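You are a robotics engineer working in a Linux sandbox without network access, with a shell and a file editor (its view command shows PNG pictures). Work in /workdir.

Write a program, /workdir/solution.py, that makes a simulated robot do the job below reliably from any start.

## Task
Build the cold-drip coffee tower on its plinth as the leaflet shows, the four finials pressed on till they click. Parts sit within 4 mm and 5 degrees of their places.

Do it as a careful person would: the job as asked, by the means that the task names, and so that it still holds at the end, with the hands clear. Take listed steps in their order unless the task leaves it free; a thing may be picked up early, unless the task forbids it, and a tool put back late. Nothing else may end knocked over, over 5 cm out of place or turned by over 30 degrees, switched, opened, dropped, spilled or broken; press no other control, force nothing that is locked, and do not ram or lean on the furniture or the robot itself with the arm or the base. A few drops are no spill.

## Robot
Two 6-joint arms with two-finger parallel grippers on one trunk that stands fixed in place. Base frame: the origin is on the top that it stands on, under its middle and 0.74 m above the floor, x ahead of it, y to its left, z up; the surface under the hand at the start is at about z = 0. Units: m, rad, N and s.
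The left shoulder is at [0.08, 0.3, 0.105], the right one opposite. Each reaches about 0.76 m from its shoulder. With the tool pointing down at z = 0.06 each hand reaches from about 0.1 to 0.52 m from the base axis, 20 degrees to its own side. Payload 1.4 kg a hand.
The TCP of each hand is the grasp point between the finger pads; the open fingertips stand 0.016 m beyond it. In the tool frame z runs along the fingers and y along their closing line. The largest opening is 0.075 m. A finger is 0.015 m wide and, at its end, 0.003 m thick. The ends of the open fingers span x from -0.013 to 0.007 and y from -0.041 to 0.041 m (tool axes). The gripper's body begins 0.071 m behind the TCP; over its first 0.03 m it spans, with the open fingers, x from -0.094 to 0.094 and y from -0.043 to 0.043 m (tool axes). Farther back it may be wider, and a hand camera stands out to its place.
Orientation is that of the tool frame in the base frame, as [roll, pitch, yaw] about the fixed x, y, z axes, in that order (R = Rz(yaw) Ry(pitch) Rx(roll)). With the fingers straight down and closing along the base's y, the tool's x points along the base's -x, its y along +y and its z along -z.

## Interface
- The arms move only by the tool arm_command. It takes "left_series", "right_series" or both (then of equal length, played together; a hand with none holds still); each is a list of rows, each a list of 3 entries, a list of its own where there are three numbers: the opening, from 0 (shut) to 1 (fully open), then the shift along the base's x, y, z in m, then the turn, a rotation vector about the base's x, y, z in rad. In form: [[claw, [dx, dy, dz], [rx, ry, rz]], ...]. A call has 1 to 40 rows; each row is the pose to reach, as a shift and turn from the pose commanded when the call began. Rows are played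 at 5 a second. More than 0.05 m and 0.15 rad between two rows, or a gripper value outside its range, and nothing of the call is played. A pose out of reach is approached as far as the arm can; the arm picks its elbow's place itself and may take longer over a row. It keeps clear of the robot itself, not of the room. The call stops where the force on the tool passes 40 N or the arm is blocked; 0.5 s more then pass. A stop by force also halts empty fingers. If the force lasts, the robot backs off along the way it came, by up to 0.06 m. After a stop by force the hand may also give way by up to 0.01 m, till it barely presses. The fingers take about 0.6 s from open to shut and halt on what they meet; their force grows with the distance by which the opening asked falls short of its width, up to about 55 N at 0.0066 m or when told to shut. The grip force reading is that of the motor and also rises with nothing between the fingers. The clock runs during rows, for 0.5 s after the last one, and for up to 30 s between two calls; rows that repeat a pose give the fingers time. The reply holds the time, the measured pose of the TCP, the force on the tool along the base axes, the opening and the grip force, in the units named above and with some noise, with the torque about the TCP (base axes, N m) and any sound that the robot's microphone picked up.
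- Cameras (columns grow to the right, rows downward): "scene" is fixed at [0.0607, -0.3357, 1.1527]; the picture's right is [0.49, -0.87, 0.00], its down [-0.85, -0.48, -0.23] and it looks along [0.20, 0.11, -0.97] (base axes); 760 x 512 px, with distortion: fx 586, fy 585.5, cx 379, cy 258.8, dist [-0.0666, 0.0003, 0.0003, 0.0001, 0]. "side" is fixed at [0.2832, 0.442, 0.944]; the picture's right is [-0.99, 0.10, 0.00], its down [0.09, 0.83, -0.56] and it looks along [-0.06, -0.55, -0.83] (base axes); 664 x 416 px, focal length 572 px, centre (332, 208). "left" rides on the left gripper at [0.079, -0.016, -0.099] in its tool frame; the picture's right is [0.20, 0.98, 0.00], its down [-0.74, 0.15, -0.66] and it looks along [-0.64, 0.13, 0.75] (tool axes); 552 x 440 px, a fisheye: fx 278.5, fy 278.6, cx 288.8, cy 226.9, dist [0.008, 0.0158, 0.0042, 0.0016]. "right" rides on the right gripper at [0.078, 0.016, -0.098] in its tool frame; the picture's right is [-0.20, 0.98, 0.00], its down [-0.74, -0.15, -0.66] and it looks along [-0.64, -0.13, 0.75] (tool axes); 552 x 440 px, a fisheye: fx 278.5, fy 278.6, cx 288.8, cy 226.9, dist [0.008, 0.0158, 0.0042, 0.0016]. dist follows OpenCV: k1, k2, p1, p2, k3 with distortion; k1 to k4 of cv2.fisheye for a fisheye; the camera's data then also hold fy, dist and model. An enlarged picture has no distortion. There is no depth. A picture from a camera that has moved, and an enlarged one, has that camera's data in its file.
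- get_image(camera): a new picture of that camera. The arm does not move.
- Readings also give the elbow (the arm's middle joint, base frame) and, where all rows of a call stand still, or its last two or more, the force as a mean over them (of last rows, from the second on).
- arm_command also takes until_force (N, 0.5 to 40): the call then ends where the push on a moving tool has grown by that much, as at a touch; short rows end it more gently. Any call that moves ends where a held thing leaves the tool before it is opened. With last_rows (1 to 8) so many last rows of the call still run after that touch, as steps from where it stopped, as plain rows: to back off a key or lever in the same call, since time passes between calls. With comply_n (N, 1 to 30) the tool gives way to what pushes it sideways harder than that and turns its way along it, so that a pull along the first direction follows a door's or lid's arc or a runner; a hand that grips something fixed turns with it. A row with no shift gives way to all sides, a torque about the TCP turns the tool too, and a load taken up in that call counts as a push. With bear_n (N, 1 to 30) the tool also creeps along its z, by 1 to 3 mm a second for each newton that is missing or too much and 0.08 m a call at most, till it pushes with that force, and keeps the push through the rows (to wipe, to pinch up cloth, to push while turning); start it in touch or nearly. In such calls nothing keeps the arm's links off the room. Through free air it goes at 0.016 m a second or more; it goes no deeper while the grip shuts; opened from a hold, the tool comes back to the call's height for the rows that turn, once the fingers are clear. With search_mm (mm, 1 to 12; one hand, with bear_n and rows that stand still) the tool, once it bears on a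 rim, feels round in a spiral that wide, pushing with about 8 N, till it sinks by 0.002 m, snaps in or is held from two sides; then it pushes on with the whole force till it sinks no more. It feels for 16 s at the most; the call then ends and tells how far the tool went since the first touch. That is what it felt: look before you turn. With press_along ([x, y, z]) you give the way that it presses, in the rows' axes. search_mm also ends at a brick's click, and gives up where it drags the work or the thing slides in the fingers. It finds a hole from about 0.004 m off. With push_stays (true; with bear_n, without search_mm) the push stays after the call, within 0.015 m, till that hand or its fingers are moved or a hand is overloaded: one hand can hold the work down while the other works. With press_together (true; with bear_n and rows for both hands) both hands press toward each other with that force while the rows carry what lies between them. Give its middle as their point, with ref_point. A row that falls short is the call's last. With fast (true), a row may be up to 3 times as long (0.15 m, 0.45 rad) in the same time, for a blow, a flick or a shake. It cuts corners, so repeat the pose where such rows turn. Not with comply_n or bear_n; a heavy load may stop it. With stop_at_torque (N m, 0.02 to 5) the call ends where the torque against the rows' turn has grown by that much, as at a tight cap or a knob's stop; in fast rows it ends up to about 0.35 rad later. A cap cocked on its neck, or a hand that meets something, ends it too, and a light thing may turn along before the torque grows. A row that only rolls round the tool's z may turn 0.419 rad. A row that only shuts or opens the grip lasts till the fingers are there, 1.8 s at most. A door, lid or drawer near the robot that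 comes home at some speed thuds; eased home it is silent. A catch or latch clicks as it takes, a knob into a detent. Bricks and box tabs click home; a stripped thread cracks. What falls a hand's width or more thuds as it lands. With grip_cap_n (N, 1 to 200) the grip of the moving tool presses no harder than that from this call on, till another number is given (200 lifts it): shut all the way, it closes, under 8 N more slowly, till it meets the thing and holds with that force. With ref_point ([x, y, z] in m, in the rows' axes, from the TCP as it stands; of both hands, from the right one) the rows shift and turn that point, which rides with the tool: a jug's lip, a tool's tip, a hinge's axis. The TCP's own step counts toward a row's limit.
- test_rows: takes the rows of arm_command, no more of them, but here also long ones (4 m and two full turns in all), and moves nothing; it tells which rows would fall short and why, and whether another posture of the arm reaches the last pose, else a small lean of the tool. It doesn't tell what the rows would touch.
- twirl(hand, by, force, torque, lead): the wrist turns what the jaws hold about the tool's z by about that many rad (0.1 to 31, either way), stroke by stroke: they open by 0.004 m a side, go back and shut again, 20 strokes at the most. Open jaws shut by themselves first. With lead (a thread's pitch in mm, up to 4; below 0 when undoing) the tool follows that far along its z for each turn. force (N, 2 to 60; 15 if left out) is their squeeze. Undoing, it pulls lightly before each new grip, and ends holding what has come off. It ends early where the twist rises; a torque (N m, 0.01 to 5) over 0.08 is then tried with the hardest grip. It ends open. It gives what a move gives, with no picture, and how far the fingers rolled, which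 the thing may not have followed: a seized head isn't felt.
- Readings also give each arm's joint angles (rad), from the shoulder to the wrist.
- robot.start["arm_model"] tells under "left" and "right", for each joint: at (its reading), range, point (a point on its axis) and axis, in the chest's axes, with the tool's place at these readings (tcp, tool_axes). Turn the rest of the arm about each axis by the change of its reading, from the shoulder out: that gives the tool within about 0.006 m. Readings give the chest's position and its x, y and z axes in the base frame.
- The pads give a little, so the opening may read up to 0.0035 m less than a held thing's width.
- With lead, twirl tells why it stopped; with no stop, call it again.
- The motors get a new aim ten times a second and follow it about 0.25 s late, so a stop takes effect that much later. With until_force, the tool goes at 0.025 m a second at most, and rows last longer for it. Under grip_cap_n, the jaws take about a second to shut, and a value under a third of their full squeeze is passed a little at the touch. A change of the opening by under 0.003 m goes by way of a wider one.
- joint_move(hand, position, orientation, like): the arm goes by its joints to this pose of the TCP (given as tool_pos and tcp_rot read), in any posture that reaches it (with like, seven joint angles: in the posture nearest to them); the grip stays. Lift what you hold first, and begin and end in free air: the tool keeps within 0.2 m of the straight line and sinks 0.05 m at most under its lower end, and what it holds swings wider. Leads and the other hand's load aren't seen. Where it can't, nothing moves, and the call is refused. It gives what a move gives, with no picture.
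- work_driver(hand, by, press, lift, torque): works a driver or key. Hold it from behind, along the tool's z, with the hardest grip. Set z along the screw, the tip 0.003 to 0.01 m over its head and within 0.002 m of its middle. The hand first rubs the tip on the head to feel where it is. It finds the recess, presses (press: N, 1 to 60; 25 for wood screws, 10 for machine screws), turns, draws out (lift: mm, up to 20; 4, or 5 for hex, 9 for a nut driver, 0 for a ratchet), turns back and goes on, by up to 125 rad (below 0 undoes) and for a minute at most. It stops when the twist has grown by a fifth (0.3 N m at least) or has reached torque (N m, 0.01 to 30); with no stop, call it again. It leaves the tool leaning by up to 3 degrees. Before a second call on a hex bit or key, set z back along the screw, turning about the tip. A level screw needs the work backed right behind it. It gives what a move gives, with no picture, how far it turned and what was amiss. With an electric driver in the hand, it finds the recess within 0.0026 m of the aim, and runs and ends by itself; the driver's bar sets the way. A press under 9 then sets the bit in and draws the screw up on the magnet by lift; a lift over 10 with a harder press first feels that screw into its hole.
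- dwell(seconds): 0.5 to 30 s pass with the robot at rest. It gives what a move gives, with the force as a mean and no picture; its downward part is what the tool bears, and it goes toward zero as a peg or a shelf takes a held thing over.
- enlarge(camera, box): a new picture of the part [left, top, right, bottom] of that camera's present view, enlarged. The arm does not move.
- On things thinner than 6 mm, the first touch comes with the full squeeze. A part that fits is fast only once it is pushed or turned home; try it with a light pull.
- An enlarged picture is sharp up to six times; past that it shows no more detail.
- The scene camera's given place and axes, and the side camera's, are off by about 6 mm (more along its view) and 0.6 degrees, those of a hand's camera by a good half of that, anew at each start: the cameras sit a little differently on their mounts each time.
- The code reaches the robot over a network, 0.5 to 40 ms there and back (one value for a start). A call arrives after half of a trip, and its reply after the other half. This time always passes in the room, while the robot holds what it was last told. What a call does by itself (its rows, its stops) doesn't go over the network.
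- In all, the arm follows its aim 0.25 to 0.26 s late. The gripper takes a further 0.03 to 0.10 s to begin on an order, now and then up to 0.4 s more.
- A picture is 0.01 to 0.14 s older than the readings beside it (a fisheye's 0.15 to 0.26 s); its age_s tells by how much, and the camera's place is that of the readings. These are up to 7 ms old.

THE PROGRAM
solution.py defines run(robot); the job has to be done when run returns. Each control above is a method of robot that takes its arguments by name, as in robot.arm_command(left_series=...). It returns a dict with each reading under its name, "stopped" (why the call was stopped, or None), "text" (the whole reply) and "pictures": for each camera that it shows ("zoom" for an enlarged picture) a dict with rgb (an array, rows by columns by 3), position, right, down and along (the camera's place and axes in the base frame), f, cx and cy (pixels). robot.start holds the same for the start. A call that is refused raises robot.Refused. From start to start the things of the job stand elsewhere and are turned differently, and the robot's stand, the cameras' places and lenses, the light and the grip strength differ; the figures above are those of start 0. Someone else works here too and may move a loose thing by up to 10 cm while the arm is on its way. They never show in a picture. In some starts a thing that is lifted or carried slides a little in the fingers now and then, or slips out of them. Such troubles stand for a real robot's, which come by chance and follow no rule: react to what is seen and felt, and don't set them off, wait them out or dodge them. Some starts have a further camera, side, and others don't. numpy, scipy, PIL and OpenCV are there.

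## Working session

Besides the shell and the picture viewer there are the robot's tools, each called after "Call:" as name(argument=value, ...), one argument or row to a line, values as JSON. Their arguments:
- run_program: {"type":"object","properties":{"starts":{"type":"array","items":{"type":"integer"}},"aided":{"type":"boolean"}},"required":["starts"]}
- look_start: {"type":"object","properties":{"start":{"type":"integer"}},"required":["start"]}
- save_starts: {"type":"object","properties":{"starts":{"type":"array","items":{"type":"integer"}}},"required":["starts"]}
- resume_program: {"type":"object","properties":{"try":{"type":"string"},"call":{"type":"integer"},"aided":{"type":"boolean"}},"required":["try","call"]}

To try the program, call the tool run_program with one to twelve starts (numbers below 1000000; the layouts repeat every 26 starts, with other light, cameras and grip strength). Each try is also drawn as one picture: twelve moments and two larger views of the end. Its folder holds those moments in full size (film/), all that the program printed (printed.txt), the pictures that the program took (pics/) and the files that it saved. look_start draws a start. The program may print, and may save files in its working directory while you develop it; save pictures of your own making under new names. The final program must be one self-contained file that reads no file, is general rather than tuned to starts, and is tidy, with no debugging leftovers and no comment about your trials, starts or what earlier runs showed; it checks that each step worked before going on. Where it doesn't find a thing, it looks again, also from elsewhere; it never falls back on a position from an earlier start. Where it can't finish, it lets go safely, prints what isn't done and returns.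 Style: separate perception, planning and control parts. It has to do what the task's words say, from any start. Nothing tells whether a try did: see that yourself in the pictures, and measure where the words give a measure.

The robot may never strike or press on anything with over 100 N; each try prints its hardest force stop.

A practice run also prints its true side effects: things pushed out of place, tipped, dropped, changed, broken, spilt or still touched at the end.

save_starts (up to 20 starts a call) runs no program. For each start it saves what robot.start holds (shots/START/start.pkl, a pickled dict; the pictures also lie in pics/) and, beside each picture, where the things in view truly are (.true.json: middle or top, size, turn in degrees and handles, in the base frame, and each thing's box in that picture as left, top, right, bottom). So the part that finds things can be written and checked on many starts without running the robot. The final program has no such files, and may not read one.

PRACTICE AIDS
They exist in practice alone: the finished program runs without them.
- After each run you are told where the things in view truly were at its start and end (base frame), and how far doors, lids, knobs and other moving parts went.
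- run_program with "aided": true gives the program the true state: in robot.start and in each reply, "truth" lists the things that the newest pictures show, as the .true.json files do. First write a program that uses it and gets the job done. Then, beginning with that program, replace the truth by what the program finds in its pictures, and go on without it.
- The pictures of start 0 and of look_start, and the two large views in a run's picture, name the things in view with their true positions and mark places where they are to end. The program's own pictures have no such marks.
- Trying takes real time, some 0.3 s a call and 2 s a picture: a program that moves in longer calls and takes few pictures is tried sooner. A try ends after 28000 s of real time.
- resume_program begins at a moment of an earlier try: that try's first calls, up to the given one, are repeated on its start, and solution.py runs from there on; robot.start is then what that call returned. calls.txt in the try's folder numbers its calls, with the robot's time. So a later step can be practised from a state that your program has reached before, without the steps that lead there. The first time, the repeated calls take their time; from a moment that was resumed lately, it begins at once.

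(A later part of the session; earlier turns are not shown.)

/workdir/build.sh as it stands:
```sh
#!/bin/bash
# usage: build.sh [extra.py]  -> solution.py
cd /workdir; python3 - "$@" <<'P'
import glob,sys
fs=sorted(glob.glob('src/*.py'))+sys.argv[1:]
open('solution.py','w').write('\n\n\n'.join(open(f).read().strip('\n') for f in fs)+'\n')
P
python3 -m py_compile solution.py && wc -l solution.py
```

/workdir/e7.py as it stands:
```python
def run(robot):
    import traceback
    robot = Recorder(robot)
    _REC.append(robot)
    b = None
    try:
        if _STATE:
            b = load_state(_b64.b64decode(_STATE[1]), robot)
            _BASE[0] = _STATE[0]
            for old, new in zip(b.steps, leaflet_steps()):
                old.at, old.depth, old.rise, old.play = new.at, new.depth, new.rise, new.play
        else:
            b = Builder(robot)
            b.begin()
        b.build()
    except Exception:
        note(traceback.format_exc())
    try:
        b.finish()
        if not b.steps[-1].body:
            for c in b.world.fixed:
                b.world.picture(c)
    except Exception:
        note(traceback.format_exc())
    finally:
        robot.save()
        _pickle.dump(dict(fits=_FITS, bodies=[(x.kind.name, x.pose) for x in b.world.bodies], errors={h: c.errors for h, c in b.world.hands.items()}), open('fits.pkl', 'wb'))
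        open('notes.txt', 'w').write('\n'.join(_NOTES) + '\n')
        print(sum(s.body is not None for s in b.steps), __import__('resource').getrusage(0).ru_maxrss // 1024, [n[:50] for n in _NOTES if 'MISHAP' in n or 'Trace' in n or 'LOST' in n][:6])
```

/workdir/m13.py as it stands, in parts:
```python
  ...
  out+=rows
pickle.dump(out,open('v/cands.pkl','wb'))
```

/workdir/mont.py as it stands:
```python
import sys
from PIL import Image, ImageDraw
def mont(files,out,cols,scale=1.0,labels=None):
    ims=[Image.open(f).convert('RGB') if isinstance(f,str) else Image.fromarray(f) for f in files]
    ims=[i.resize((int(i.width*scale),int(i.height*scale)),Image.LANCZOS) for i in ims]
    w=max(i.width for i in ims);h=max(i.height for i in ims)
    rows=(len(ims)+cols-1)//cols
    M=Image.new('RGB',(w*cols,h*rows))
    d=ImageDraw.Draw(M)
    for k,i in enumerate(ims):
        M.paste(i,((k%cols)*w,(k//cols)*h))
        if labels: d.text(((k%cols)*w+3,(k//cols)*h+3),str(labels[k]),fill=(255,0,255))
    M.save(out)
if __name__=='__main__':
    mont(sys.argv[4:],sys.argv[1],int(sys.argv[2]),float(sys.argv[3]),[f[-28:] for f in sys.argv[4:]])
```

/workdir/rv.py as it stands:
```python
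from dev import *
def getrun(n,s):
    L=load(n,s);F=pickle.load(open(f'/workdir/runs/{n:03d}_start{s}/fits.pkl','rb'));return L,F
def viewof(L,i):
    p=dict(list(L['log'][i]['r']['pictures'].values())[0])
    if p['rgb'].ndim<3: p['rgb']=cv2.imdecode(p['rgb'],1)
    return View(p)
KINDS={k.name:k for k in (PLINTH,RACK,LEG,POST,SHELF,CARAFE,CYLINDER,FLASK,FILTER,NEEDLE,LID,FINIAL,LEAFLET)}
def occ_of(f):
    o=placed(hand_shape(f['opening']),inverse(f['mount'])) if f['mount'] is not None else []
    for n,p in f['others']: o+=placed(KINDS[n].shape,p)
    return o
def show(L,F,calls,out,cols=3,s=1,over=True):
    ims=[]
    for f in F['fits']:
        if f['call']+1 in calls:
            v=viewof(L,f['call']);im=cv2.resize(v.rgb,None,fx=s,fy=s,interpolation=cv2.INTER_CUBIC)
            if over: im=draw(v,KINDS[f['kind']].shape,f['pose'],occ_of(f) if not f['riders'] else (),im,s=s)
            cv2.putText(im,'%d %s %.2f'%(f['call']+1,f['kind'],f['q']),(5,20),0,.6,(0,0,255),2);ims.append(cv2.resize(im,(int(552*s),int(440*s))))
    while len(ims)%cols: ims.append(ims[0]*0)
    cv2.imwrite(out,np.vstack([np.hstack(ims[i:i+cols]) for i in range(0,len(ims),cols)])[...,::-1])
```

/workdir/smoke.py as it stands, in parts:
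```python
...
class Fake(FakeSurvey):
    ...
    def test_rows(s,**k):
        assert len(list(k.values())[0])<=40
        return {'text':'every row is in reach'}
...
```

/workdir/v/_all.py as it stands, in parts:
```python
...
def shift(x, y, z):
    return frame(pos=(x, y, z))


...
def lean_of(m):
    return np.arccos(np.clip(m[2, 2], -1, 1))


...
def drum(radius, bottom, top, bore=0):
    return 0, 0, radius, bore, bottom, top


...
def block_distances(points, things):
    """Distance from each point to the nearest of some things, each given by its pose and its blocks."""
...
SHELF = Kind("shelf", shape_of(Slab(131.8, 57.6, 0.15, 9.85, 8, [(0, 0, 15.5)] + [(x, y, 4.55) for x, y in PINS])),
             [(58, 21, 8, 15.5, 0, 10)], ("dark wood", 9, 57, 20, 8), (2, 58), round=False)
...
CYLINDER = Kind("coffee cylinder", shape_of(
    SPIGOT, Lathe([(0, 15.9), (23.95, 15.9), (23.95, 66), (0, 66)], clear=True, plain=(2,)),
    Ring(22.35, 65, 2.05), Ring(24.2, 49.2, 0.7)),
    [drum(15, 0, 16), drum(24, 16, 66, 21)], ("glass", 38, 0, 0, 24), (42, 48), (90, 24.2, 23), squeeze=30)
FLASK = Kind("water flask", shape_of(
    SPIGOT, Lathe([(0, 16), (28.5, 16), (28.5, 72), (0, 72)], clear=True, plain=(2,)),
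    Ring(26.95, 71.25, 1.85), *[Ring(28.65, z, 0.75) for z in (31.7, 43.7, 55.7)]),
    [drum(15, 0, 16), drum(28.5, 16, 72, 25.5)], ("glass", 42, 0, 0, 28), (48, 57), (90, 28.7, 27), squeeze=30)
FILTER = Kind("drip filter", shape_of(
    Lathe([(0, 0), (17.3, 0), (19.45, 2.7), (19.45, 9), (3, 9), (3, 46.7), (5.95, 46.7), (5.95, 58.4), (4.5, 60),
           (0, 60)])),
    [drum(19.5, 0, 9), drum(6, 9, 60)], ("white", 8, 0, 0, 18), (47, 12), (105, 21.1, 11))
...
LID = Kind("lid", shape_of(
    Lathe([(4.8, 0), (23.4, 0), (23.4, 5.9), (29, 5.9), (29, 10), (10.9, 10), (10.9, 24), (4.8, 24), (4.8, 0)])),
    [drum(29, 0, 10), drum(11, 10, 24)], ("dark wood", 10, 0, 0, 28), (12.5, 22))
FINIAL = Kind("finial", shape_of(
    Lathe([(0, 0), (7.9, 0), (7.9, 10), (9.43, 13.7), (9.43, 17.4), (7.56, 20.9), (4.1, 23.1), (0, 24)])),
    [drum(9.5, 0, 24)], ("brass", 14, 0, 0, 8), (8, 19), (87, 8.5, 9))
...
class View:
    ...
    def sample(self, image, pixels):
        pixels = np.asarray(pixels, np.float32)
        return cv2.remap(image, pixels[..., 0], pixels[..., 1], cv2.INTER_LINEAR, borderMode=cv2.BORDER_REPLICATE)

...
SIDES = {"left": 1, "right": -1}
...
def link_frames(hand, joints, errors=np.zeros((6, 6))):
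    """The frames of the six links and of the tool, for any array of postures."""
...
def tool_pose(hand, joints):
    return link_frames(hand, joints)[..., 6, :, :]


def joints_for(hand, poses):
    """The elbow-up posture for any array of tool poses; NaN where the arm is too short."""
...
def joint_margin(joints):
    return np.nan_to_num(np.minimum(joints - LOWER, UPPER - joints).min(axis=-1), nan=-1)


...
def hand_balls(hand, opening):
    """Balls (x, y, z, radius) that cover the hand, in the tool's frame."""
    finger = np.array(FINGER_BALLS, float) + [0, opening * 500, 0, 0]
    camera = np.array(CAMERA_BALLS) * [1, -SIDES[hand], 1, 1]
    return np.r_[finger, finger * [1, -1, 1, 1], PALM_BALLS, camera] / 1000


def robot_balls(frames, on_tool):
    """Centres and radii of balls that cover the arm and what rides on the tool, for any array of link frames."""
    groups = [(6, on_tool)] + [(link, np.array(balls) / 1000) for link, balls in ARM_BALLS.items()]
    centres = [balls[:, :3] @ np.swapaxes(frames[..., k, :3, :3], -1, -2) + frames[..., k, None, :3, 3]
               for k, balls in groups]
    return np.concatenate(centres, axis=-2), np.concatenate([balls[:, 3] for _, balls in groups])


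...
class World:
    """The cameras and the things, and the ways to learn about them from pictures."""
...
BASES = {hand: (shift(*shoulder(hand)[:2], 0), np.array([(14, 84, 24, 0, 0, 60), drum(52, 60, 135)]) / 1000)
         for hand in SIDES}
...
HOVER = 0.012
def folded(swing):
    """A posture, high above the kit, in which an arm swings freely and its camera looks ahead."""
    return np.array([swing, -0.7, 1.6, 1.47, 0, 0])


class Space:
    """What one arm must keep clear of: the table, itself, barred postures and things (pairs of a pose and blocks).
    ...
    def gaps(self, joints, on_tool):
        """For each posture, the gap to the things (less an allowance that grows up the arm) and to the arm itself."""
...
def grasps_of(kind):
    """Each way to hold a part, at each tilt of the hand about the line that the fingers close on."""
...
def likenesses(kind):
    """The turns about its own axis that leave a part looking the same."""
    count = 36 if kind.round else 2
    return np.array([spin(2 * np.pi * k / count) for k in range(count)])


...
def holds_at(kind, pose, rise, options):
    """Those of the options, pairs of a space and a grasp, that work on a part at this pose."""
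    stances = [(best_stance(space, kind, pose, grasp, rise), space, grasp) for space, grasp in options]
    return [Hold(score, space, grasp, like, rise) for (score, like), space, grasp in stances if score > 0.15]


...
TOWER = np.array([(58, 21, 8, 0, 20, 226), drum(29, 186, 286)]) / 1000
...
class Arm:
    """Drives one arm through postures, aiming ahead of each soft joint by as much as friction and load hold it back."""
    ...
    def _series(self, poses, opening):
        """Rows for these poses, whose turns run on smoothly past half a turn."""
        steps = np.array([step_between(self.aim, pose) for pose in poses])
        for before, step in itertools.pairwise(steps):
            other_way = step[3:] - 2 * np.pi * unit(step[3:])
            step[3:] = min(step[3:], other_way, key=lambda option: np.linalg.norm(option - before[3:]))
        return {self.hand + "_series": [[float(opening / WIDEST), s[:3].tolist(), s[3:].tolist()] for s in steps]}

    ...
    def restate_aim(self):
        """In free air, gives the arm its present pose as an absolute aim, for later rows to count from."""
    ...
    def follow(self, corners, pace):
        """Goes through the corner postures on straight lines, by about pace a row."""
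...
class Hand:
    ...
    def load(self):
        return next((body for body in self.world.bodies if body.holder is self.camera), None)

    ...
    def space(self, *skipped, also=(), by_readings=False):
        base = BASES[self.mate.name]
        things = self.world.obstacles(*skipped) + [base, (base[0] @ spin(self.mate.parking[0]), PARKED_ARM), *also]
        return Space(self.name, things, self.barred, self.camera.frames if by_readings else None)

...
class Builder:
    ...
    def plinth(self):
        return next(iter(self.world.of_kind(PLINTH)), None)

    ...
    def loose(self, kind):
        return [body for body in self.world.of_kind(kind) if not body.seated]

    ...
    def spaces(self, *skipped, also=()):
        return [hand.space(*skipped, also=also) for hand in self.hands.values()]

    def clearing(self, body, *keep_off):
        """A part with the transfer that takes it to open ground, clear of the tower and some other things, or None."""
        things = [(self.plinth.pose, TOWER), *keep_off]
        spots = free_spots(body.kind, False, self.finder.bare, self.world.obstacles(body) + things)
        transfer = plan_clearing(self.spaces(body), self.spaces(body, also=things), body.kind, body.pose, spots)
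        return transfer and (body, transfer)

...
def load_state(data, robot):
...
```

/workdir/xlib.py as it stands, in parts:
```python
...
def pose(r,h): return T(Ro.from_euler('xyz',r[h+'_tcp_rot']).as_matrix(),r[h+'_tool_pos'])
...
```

```bash
cd /workdir && cat > m14.py <<'E'
from rv import *
import sys
class R: pass
for f in sorted(glob.glob('runs/01[69]_*/state_01_*.bin')) if len(sys.argv)<2 else sys.argv[1:]:
  try:
    b=load_state(open(f,'rb').read(),R());w=b.world
    out=[]
    for x in [x for kind in (SHELF, CYLINDER, FILTER, FINIAL, FLASK, LID) for x in b.loose(kind)]:
        s=[max([h.score for h in holds_at(x.kind,x.pose,2*HOVER,itertools.product(b.spaces(x,also=a),grasps_of(x.kind)))],default=0) for a in ([(b.plinth.pose,TOWER)],[])]
        if s[0]<0.7:
            c=b.clearing(x)
            out.append((x.kind.name,x.pose[:2,3].round(2).tolist(),np.round(s,2).tolist(),c and (round(c[1].score,2),c[1].source.space.hand,round(c[1].source.score,2),c[1].target.pose[:2,3].round(2).tolist())))
    print(f.split('/')[1],str(out).replace('np.float64',''),flush=True)
  except Exception as e: print(f,repr(e)[:80])
E
time python m14.py runs/019_*/state_01_*.bin
```

```text
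019_start100 []
019_start101 []
019_start102 [('coffee cylinder', [0.11, -0.42], [0.66, 0.66], ((0.42), 'right', (0.66), [0.25, -0.08]))]
019_start103 []
019_start106 [('shelf', [0.05, -0.17], [0, 0], None), ('finial', [0.13, -0.33], [0.0, 0.35], ((0.14), 'right', (0.35), [0.24, -0.09]))]
019_start110 []
019_start120 []
019_start121 []
019_start96 [('shelf', [0.03, 0.14], [0, 0], None)]
019_start97 []
019_start98 [('finial', [0.44, -0.54], [0.65, 1.0], ((0.79), 'right', (0.97), [0.15, -0.02])), ('finial', [0.1, -0.64], [0.61, 0.61], ((0.48), 'right', (0.59), [0.15, -0.02])), ('finial', [0.1, -0.65], [0.61, 0.61], ((0.49), 'right', (0.61), [0.15, -0.02]))]
019_start99 [('finial', [0.01, -0.4], [0.58, 0.58], ((0.39), 'right', (0.57), [0.18, -0.1]))]
real	4m36.103s
user	3m53.891s
sys	0m42.132s
```

```bash
cd /workdir && cat > m15.py <<'E'
from rv import *
import sys
class R: pass
b=load_state(open(sys.argv[1],'rb').read(),R());w=b.world
x=min(b.loose(SHELF),key=lambda s:s.pose[0,3])
print(x.pose[:2,3],[(y.kind.name,y.pose[:2,3].round(2).tolist()) for y in w.bodies if np.linalg.norm(y.pose[:2,3]-x.pose[:2,3])<0.25 and y.peg is None],[h.parking[0].round(2) for h in b.hands.values()])
hand=b.hands['right' if x.pose[1,3]>0 else 'left']
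sp=hand.space(x)
names=[y.kind.name for y in w.bodies if y is not x]
rows=[]
for g in grasps_of(SHELF):
    for k,pose in enumerate(x.pose@likenesses(SHELF)):
        lifts = np.array([shift(0, 0, z) for z in np.linspace(0, 2*HOVER, 4)])
        j=joints_for(sp.hand,lifts@pose@g.pose)
        m=np.minimum(joint_margin(j),np.nan_to_num(j[...,2])-0.4).min()
        if not m>0: continue
        on=hand_balls(sp.hand,g.opening)
        o,own=sp.gaps(j,on);c,r=robot_balls(link_frames(sp.hand,j),on)
        d=np.array([(block_distances(c,[t])-r).min() for t in sp.things])
        sc=min(m/0.2,(o.min()+.002)/.014,(own.min()+.012)/.042)
        rows.append((sc,k,int(np.degrees(np.pi-lean_of(g.pose))),g.width,g.pose[:2,3].round(3).tolist(),round(m,2),round(o.min()*1000),[(int(i-len(d)),sp.things[i][0][:2,3].round(2).tolist(),round(d[i]*1000)) for i in np.argsort(d)[:2]]))
for r in sorted(rows,key=lambda r:-r[0])[:9]: print(round(r[0],2),*r[1:])
E
python m15.py runs/019_start96/state_01_40.bin | cut -c1-330;python m15.py runs/019_start106/state_01_*.bin | cut -c1-330; grep -n "def obstacles" -A14 src/44_world.py
```

```text
[0.026  0.1415] [('plinth', [0.22, 0.04]), ('shelf', [0.19, 0.23]), ('shelf', [0.03, 0.14]), ('carafe', [0.11, 0.01]), ('finial', [0.11, 0.12])] [np.float64(-1.01), np.float64(1.14)]
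-1.82 0 56 0.053 [0.04, -0.01] 0.57 -28 [(-3, [0.06, 0.3], -24), (-31, [0.22, 0.04], -20)]
-2.01 1 29 0.053 [-0.04, 0.003] 0.36 -30 [(-3, [0.06, 0.3], -28), (-2, [0.06, 0.3], -10)]
-2.03 1 0 0.053 [0.04, -0.002] 0.14 -30 [(-1, [0.0, 0.0], -26), (-17, [0.11, 0.01], 6)]
-2.05 0 24 0.053 [-0.04, -0.006] 0.59 -31 [(-1, [0.0, 0.0], -27), (-2, [0.06, 0.3], 10)]
-2.17 0 48 0.053 [-0.04, -0.009] 0.72 -32 [(-1, [0.0, 0.0], -28), (-31, [0.22, 0.04], 4)]
-2.19 0 56 0.053 [-0.04, -0.01] 0.57 -33 [(-1, [0.0, 0.0], -29), (-31, [0.22, 0.04], 3)]
-2.19 0 15 0.058 [0.027, 0.0] 0.53 -33 [(-1, [0.0, 0.0], -25), (-2, [0.06, 0.3], -24)]
-2.19 0 15 0.0153 [-0.005, -0.021] 0.64 -33 [(-1, [0.0, 0.0], -25), (-2, [0.06, 0.3], -9)]
-2.2 0 29 0.053 [-0.04, -0.007] 0.64 -33 [(-1, [0.0, 0.0], -29), (-2, [0.06, 0.3], 1)]
[ 0.0532 -0.1716] [('shelf', [0.14, -0.01]), ('shelf', [0.05, -0.17]), ('finial', [0.24, -0.17]), ('finial', [0.13, -0.33])] [np.float64(-1.25), np.float64(-1.38)]
0.07 1 48 0.0153 [-0.009, -0.021] 0.04 -1 [(-3, [0.06, -0.3], 5), (-2, [0.06, -0.3], 23)]
-0.01 0 19 0.0153 [0.001, 0.021] 0.24 -2 [(-3, [0.06, -0.3], 1), (-2, [0.06, -0.3], 14)]
-0.05 1 42 0.0153 [-0.009, -0.021] 0.1 -3 [(-3, [0.06, -0.3], 5), (-2, [0.06, -0.3], 5)]
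-0.09 0 29 0.0153 [0.003, 0.021] 0.2 -3 [(-3, [0.06, -0.3], 2), (-2, [0.06, -0.3], 4)]
-1.12 0 9 0.0153 [-0.0, 0.021] 0.26 -18 [(-2, [0.06, -0.3], -10), (-3, [0.06, -0.3], 2)]
-1.28 1 36 0.0153 [-0.008, -0.021] 0.15 -20 [(-2, [0.06, -0.3], -12), (-3, [0.06, -0.3], 3)]
-1.32 1 36 0.053 [-0.04, -0.008] 1.09 -20 [(-2, [0.06, -0.3], -12), (-1, [0.0, 0.0], -12)]
-1.37 0 9 0.058 [0.032, 0.0] 0.13 -21 [(-3, [0.06, -0.3], -19), (-2, [0.06, -0.3], 17)]
-1.38 0 19 0.058 [0.033, 0.0] 0.08 -21 [(-3, [0.06, -0.3], -19), (-2, [0.06, -0.3], 7)]
19:    def obstacles(self, *skipped):
20-        return [(body.pose, body.kind.blocks) for body in self.bodies
21-                if body not in skipped and not body.holder] + self.clutter
22-
23-    def forget(self, *bodies):
24-        self.bodies = [body for body in self.bodies if body not in bodies]
25-
26-    def rest_on(self, body, support, pose, covariance):
27-        """Takes the body to stand at this pose, which is known relative to its support."""
28-        body.pose, body.holder = pose, None
29-        self.belief.rebase(body.index, [(support, carried(pose[:3, 3] - support.pose[:3, 3]))], covariance)
30-
31-    def doubt(self, body, covariance):
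32-        self.belief.rebase(body.index, [(body, np.eye(6))], covariance)
33-
```

```bash
cd /workdir && cat > mk11.py <<'E'
import pickle,random
C=pickle.load(open('v/cands.pkl','rb'));random.seed(1)
a=[c for c in C if c['case']=='l18'];b=[c for c in C if c['case']=='l2']
b=random.sample([c for c in b if c['hand']=='left'],50)+sorted([c for c in b if c['hand']=='right'],key=lambda c:-c['own'])[:60]
C=a+b;pickle.dump(C,open('v/cands2.pkl','wb'))
open('e11.py','w').write('CANDS = '+repr([(c['hand'],c['j'],float(c['op'])) for c in C])+'''


def run(robot):
    w = World(robot)
    arms = {h: Arm(robot, w.hands[h]) for h in SIDES}
    for a in arms.values():
        a.follow([folded(0)], 0.035)
        a.follow([folded(1.7 * SIDES[a.hand])], 0.035)
        a.restate_aim()
    out = {}
    for hand, a in arms.items():
        a.follow([folded(0)], 0.035)
        for i, (h, j, op) in enumerate(CANDS):
            if h != hand:
                continue
            j = np.array(j)
            high = joints_for(h, shift(0, 0, 0.1) @ tool_pose(h, j[1]))
            high = high if joint_margin(high) > 0 else j[0]
            q = np.r_[np.linspace(folded(0), high, 8)[1:], np.linspace(high, j[0], 4)[1:], j[1:]]
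            try:
                out[i] = robot.test_rows(**a._series(tool_pose(h, q), op))['text']
            except robot.Refused as e:
                out[i] = 'refused ' + str(e)
        a.follow([folded(1.7 * SIDES[hand])], 0.035)
    import pickle
    pickle.dump(out, open('keep.pkl', 'wb'))
''')
print(len(C))
E
python mk11.py && ./build.sh rec.py e11.py
```

```text
203
2571 solution.py
```

Call:
run_program(
  starts=[96],
  aided=true,
)

```text
start 96: the program ran to its end; ended at 37 s after 213 calls; force stops 0; side effects: none; picture: runs/020_start96/film.png
truly, at the start (base frame, m): wooden leg middle [0.326, 0.412, 0.062], turned -109.0 degrees; brass post middle [0.378, 0.395, 0.058], turned -109.0 degrees; wooden leg middle [0.31, 0.363, 0.062], turned -109.0 degrees; brass post middle [0.361, 0.346, 0.058], turned -109.0 degrees; wooden leg middle [0.293, 0.314, 0.062], turned -109.0 degrees; brass post middle [0.345, 0.297, 0.058], turned -109.0 degrees; wooden leg middle [0.277, 0.264, 0.062], turned -109.0 degrees; brass post middle [0.328, 0.247, 0.058], turned -109.0 degrees; tower shelf middle [0.188, 0.23, 0.005], turned -90.0 degrees; tower shelf middle [0.021, 0.138, 0.005], turned 71.0 degrees; carafe middle [0.1, 0.005, 0.031], turned 48.0 degrees; narrow coffee cylinder middle [0.249, -0.111, 0.033], turned 14.0 degrees; wide water flask middle [0.452, -0.302, 0.036], turned -154.0 degrees; drip filter middle [0.229, -0.245, 0.03], turned -64.0 degrees; valve needle middle [0.286, 0.207, 0.057], turned -109.0 degrees; flask lid middle [0.221, -0.395, 0.012], turned -95.0 degrees
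truly, at the end (base frame, m): wooden leg middle [0.326, 0.412, 0.062], turned -109.0 degrees; brass post middle [0.378, 0.395, 0.058], turned -109.0 degrees; wooden leg middle [0.31, 0.363, 0.062], turned -109.0 degrees; brass post middle [0.361, 0.346, 0.058], turned -109.0 degrees; wooden leg middle [0.293, 0.314, 0.062], turned -109.0 degrees; brass post middle [0.345, 0.297, 0.058], turned -109.0 degrees; wooden leg middle [0.277, 0.264, 0.062], turned -109.0 degrees; brass post middle [0.328, 0.247, 0.058], turned -109.0 degrees; tower shelf middle [0.188, 0.23, 0.005], turned -90.0 degrees; tower shelf middle [0.021, 0.138, 0.005], turned 71.0 degrees; carafe middle [0.1, 0.005, 0.031], turned 48.0 degrees; narrow coffee cylinder middle [0.249, -0.111, 0.033], turned 14.0 degrees; wide water flask middle [0.452, -0.302, 0.036], turned -154.0 degrees; valve needle middle [0.286, 0.207, 0.057], turned -109.0 degrees; flask lid middle [0.221, -0.395, 0.012], turned -95.0 degrees; finial middle [0.367, 0.071, 0.012], turned -163.0 degrees
```

```bash
cd /workdir && cat > m16.py <<'E'
from dev import *
import re
C=pickle.load(open('v/cands2.pkl','rb'));O=pickle.load(open('runs/020_start96/keep.pkl','rb'))
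rows=[]
for i,c in enumerate(C):
    t=O[i];m=re.search(r'short: row ([\d, ]+)',t)
    bad=[int(x) for x in m.group(1).split(',')] if m else []
    j=np.array(c['j']);cc,r=robot_balls(link_frames(c['hand'],j[1]),hand_balls(c['hand'],c['op']))
    other='left' if c['hand']=='right' else 'right'
    c['mate']=round(1000*(block_distances(cc,[BASES[other]])-r).min());c['bad']=bad;c['t']=t;c['ok']=not bad and 'refused' not in t
for case in ('l18','l2'):
  for h in SIDES:
    S=[c for c in C if c['case']==case and c['hand']==h]
    print(case,h,len(S),sum(c['ok'] for c in S),'lastok',sum(11 not in c['bad'] for c in S))
    far=(case=='l18')==(h=='right')
    key=(lambda c:min(c['mate'],c['tr'])) if far else (lambda c:c['own'])
    print('  ',' '.join('%d%s'%(key(c),'+' if c['ok'] else '~' if 11 not in c['bad'] else '-') for c in sorted(S,key=lambda c:-key(c))))
    for c in [c for c in S if c['ok']][:40:3]: print('     ',c['k'],c['tilt'],c['w'],c['at'],'m',c['m'],'tr',c['tr'],'own',c['own'],'mate',c['mate'])
E
python m16.py | cut -c1-500
```

```text
l18 left 75 5 lastok 6
   49- 47- 45- 42- 41- 41+ 40- 40+ 39- 39+ 38- 38- 38- 37- 37- 36- 36- 7+ 4+ -1- -5- -8- -10- -10- -10~ -14- -18- -19- -20- -20- -21- -22- -23- -23- -23- -23- -23- -24- -24- -24- -24- -24- -24- -24- -25- -25- -25- -25- -25- -26- -26- -26- -26- -26- -27- -27- -27- -27- -27- -27- -27- -27- -28- -30- -30- -31- -32- -32- -33- -33- -33- -33- -34- -35- -35-
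      1 18 0.058 [0.036, 0.0] m 0.54 tr -13 own 7 mate 210
      1 36 0.053 [0.04, -0.008] m 0.17 tr -24 own 40 mate 232
l18 right 18 0 lastok 0
   -21- -22- -23- -24- -24- -24- -24- -25- -25- -26- -26- -27- -27- -28- -30- -32- -32- -35-
l2 left 50 0 lastok 2
   11- 10- 9- 9- 9- 2- -1~ -1~ -10- -10- -13- -14- -15- -18- -18- -18- -19- -21- -23- -23- -23- -23- -24- -24- -24- -24- -24- -24- -24- -24- -24- -24- -24- -24- -24- -25- -25- -26- -27- -28- -28- -29- -30- -30- -31- -34- -36- -38- -38- -38-
l2 right 60 18 lastok 22
   19- 19- 19+ 19+ 19+ 18+ 18+ 18- 18- 18- 13+ 13+ 12- 10+ 8- 7+ 7+ 7+ 7+ 7+ 6- 6- 6~ 6+ 5- 4+ 1+ 1+ 1- 0+ -1~ -1- -1- -1- -1- -1- -2~ -2~ -2- -3- -4- -4- -4- -4- -4- -4- -5- -5- -5- -5- -5- -5- -5- -6- -6- -6- -6- -7- -7- -7-
      1 -24 0.058 [0.056, 0.0] m 0.1 tr 28 own 19 mate 300
      1 -6 0.058 [0.053, 0.0] m 0.27 tr 24 own 18 mate 296
      0 -24 0.053 [0.04, 0.002] m 0.29 tr -9 own 13 mate 174
      1 -18 0.058 [0.042, 0.0] m 0.19 tr 24 own 7 mate 296
      1 6 0.058 [0.051, 0.0] m 0.44 tr 24 own 7 mate 294
      1 0 0.058 [0.039, 0.0] m 0.41 tr 24 own 1 mate 293
```

```bash
cd /workdir && cat >> m16.py <<'E'
print()
for c in C:
    if c['case']=='l18' and c['hand']=='left' and c['own']>-3: print(c['ok'],c['k'],c['tilt'],c['w'],c['at'],'m',c['m'],'slim',c['slim'],'tr',c['tr'],'own',c['own'],c['bad'],c['j'][1][0].__round__(2))
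D,B=pickle.load(open('v/keep.pkl','rb'))
P=[]
for h,a,b,o,p,s in B:
    S=Space(h,[],[]);ou,ow=S.gaps(((a+b)/2)[None],hand_balls(h,o))
    if ow[0]>0.025: P.append(robot_balls(link_frames(h,(a+b)/2),hand_balls(h,o)))
res=[]
for rf,hf,rp in itertools.product((50,57,65,75),(15,25,40,60,80),(20,26,32,38)):
    T=[(np.eye(4),np.array([drum(rf,0,hf),drum(rp,0,900)])/1000)]
    g=np.array([(block_distances(c,T)-r).min() for c,r in P])*1000
    q=np.percentile(g,[5,25,50,75,95]);res.append((q[4]-q[0]+2*(q[3]-q[1]),rf,hf,rp,q.round()))
print(len(P))
for r in sorted(res,key=lambda r:r[0])[:6]: print(r)
E
python m16.py | cut -c1-200 | tail -32
```

```text
      0 -24 0.053 [0.04, 0.002] m 0.29 tr -9 own 13 mate 174
      1 -18 0.058 [0.042, 0.0] m 0.19 tr 24 own 7 mate 296
      1 6 0.058 [0.051, 0.0] m 0.44 tr 24 own 7 mate 294
      1 0 0.058 [0.039, 0.0] m 0.41 tr 24 own 1 mate 293

True 1 18 0.058 [0.036, 0.0] m 0.54 slim 1 tr -13 own 7 [] -1.82
False 1 24 0.058 [0.035, 0.0] m 0.45 slim 14 tr -7 own -1 [10, 11] -1.81
True 1 24 0.058 [0.048, 0.0] m 0.49 slim 1 tr -19 own 4 [] -1.82
False 0 -48 0.053 [-0.04, 0.005] m 0.07 slim 7 tr -11 own 49 [6, 7, 8, 9, 10, 11] -2.51
False 0 -42 0.053 [-0.04, 0.005] m 0.11 slim 7 tr -11 own 47 [6, 7, 8, 9, 10, 11] -2.48
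False 0 -36 0.053 [-0.04, 0.004] m 0.15 slim 7 tr -11 own 45 [6, 7, 8, 9, 10, 11] -2.44
False 0 -30 0.053 [-0.04, 0.003] m 0.19 slim 7 tr -13 own 42 [6, 7, 8, 9, 10, 11] -2.39
False 0 -24 0.053 [-0.04, 0.002] m 0.25 slim 7 tr -16 own 41 [6, 7, 8, 9, 10, 11] -2.33
False 0 -18 0.053 [-0.04, 0.001] m 0.32 slim 6 tr -20 own 39 [7, 8, 9, 10, 11] -2.27
False 0 -12 0.053 [-0.04, 0.0] m 0.39 slim 6 tr -24 own 38 [11] -2.19
False 0 -6 0.053 [-0.04, -0.001] m 0.47 slim 5 tr -26 own 37 [11] -2.12
False 0 0 0.053 [-0.04, -0.002] m 0.53 slim 4 tr -26 own 36 [8, 9, 10, 11] -2.03
False 0 6 0.053 [-0.04, -0.003] m 0.52 slim 3 tr -27 own 36 [8, 9, 10, 11] -1.94
False 0 30 0.053 [-0.04, -0.007] m 0.12 slim 0 tr -30 own 40 [11] -1.58
False 1 -12 0.053 [0.04, 0.0] m 0.52 slim 0 tr -32 own 38 [11] -1.47
False 1 -6 0.053 [0.04, -0.001] m 0.53 slim 0 tr -30 own 37 [11] -1.55
False 1 24 0.053 [0.04, -0.006] m 0.4 slim 4 tr -27 own 38 [9, 10, 11] -1.99
True 1 30 0.053 [0.04, -0.007] m 0.29 slim 5 tr -26 own 39 [] -2.08
True 1 36 0.053 [0.04, -0.008] m 0.17 slim 6 tr -24 own 40 [] -2.16
True 1 42 0.053 [0.04, -0.009] m 0.05 slim 7 tr -21 own 41 [] -2.24
241
(np.float64(69.96855522692204), 75, 80, 20, array([-34., -25., -17., -11.,   6.]))
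(np.float64(70.7330097258091), 75, 80, 26, array([-39., -26., -19., -13.,   5.]))
(np.float64(72.03485526144505), 65, 80, 20, array([-33., -20., -13.,  -6.,  11.]))
(np.float64(73.22717292234302), 65, 80, 26, array([-36., -21., -16.,  -7.,  11.]))
(np.float64(74.68702042102814), 75, 80, 32, array([-42., -28., -22., -14.,   5.]))
(np.float64(74.98109954595566), 57, 80, 20, array([-30., -16.,  -9.,  -1.,  17.]))
```

```bash
cd /workdir && python - <<'E'
import cv2,numpy as np
a=cv2.imread('start0/pics/000_side.png');b=cv2.imread('runs/019_start96/pics/000_scene.png')
print(a.shape,b.shape)
import glob,os
c=sorted(glob.glob('runs/019_start96/pics/*left.png'));print(len(c))
cv2.imwrite('v/a.png',np.hstack([cv2.resize(b[250:450,220:450],None,fx=2.5,fy=2.5,interpolation=cv2.INTER_CUBIC),cv2.resize(a,(798,500))]))
E
```

```text
(416, 664, 3) (512, 760, 3)
23
```

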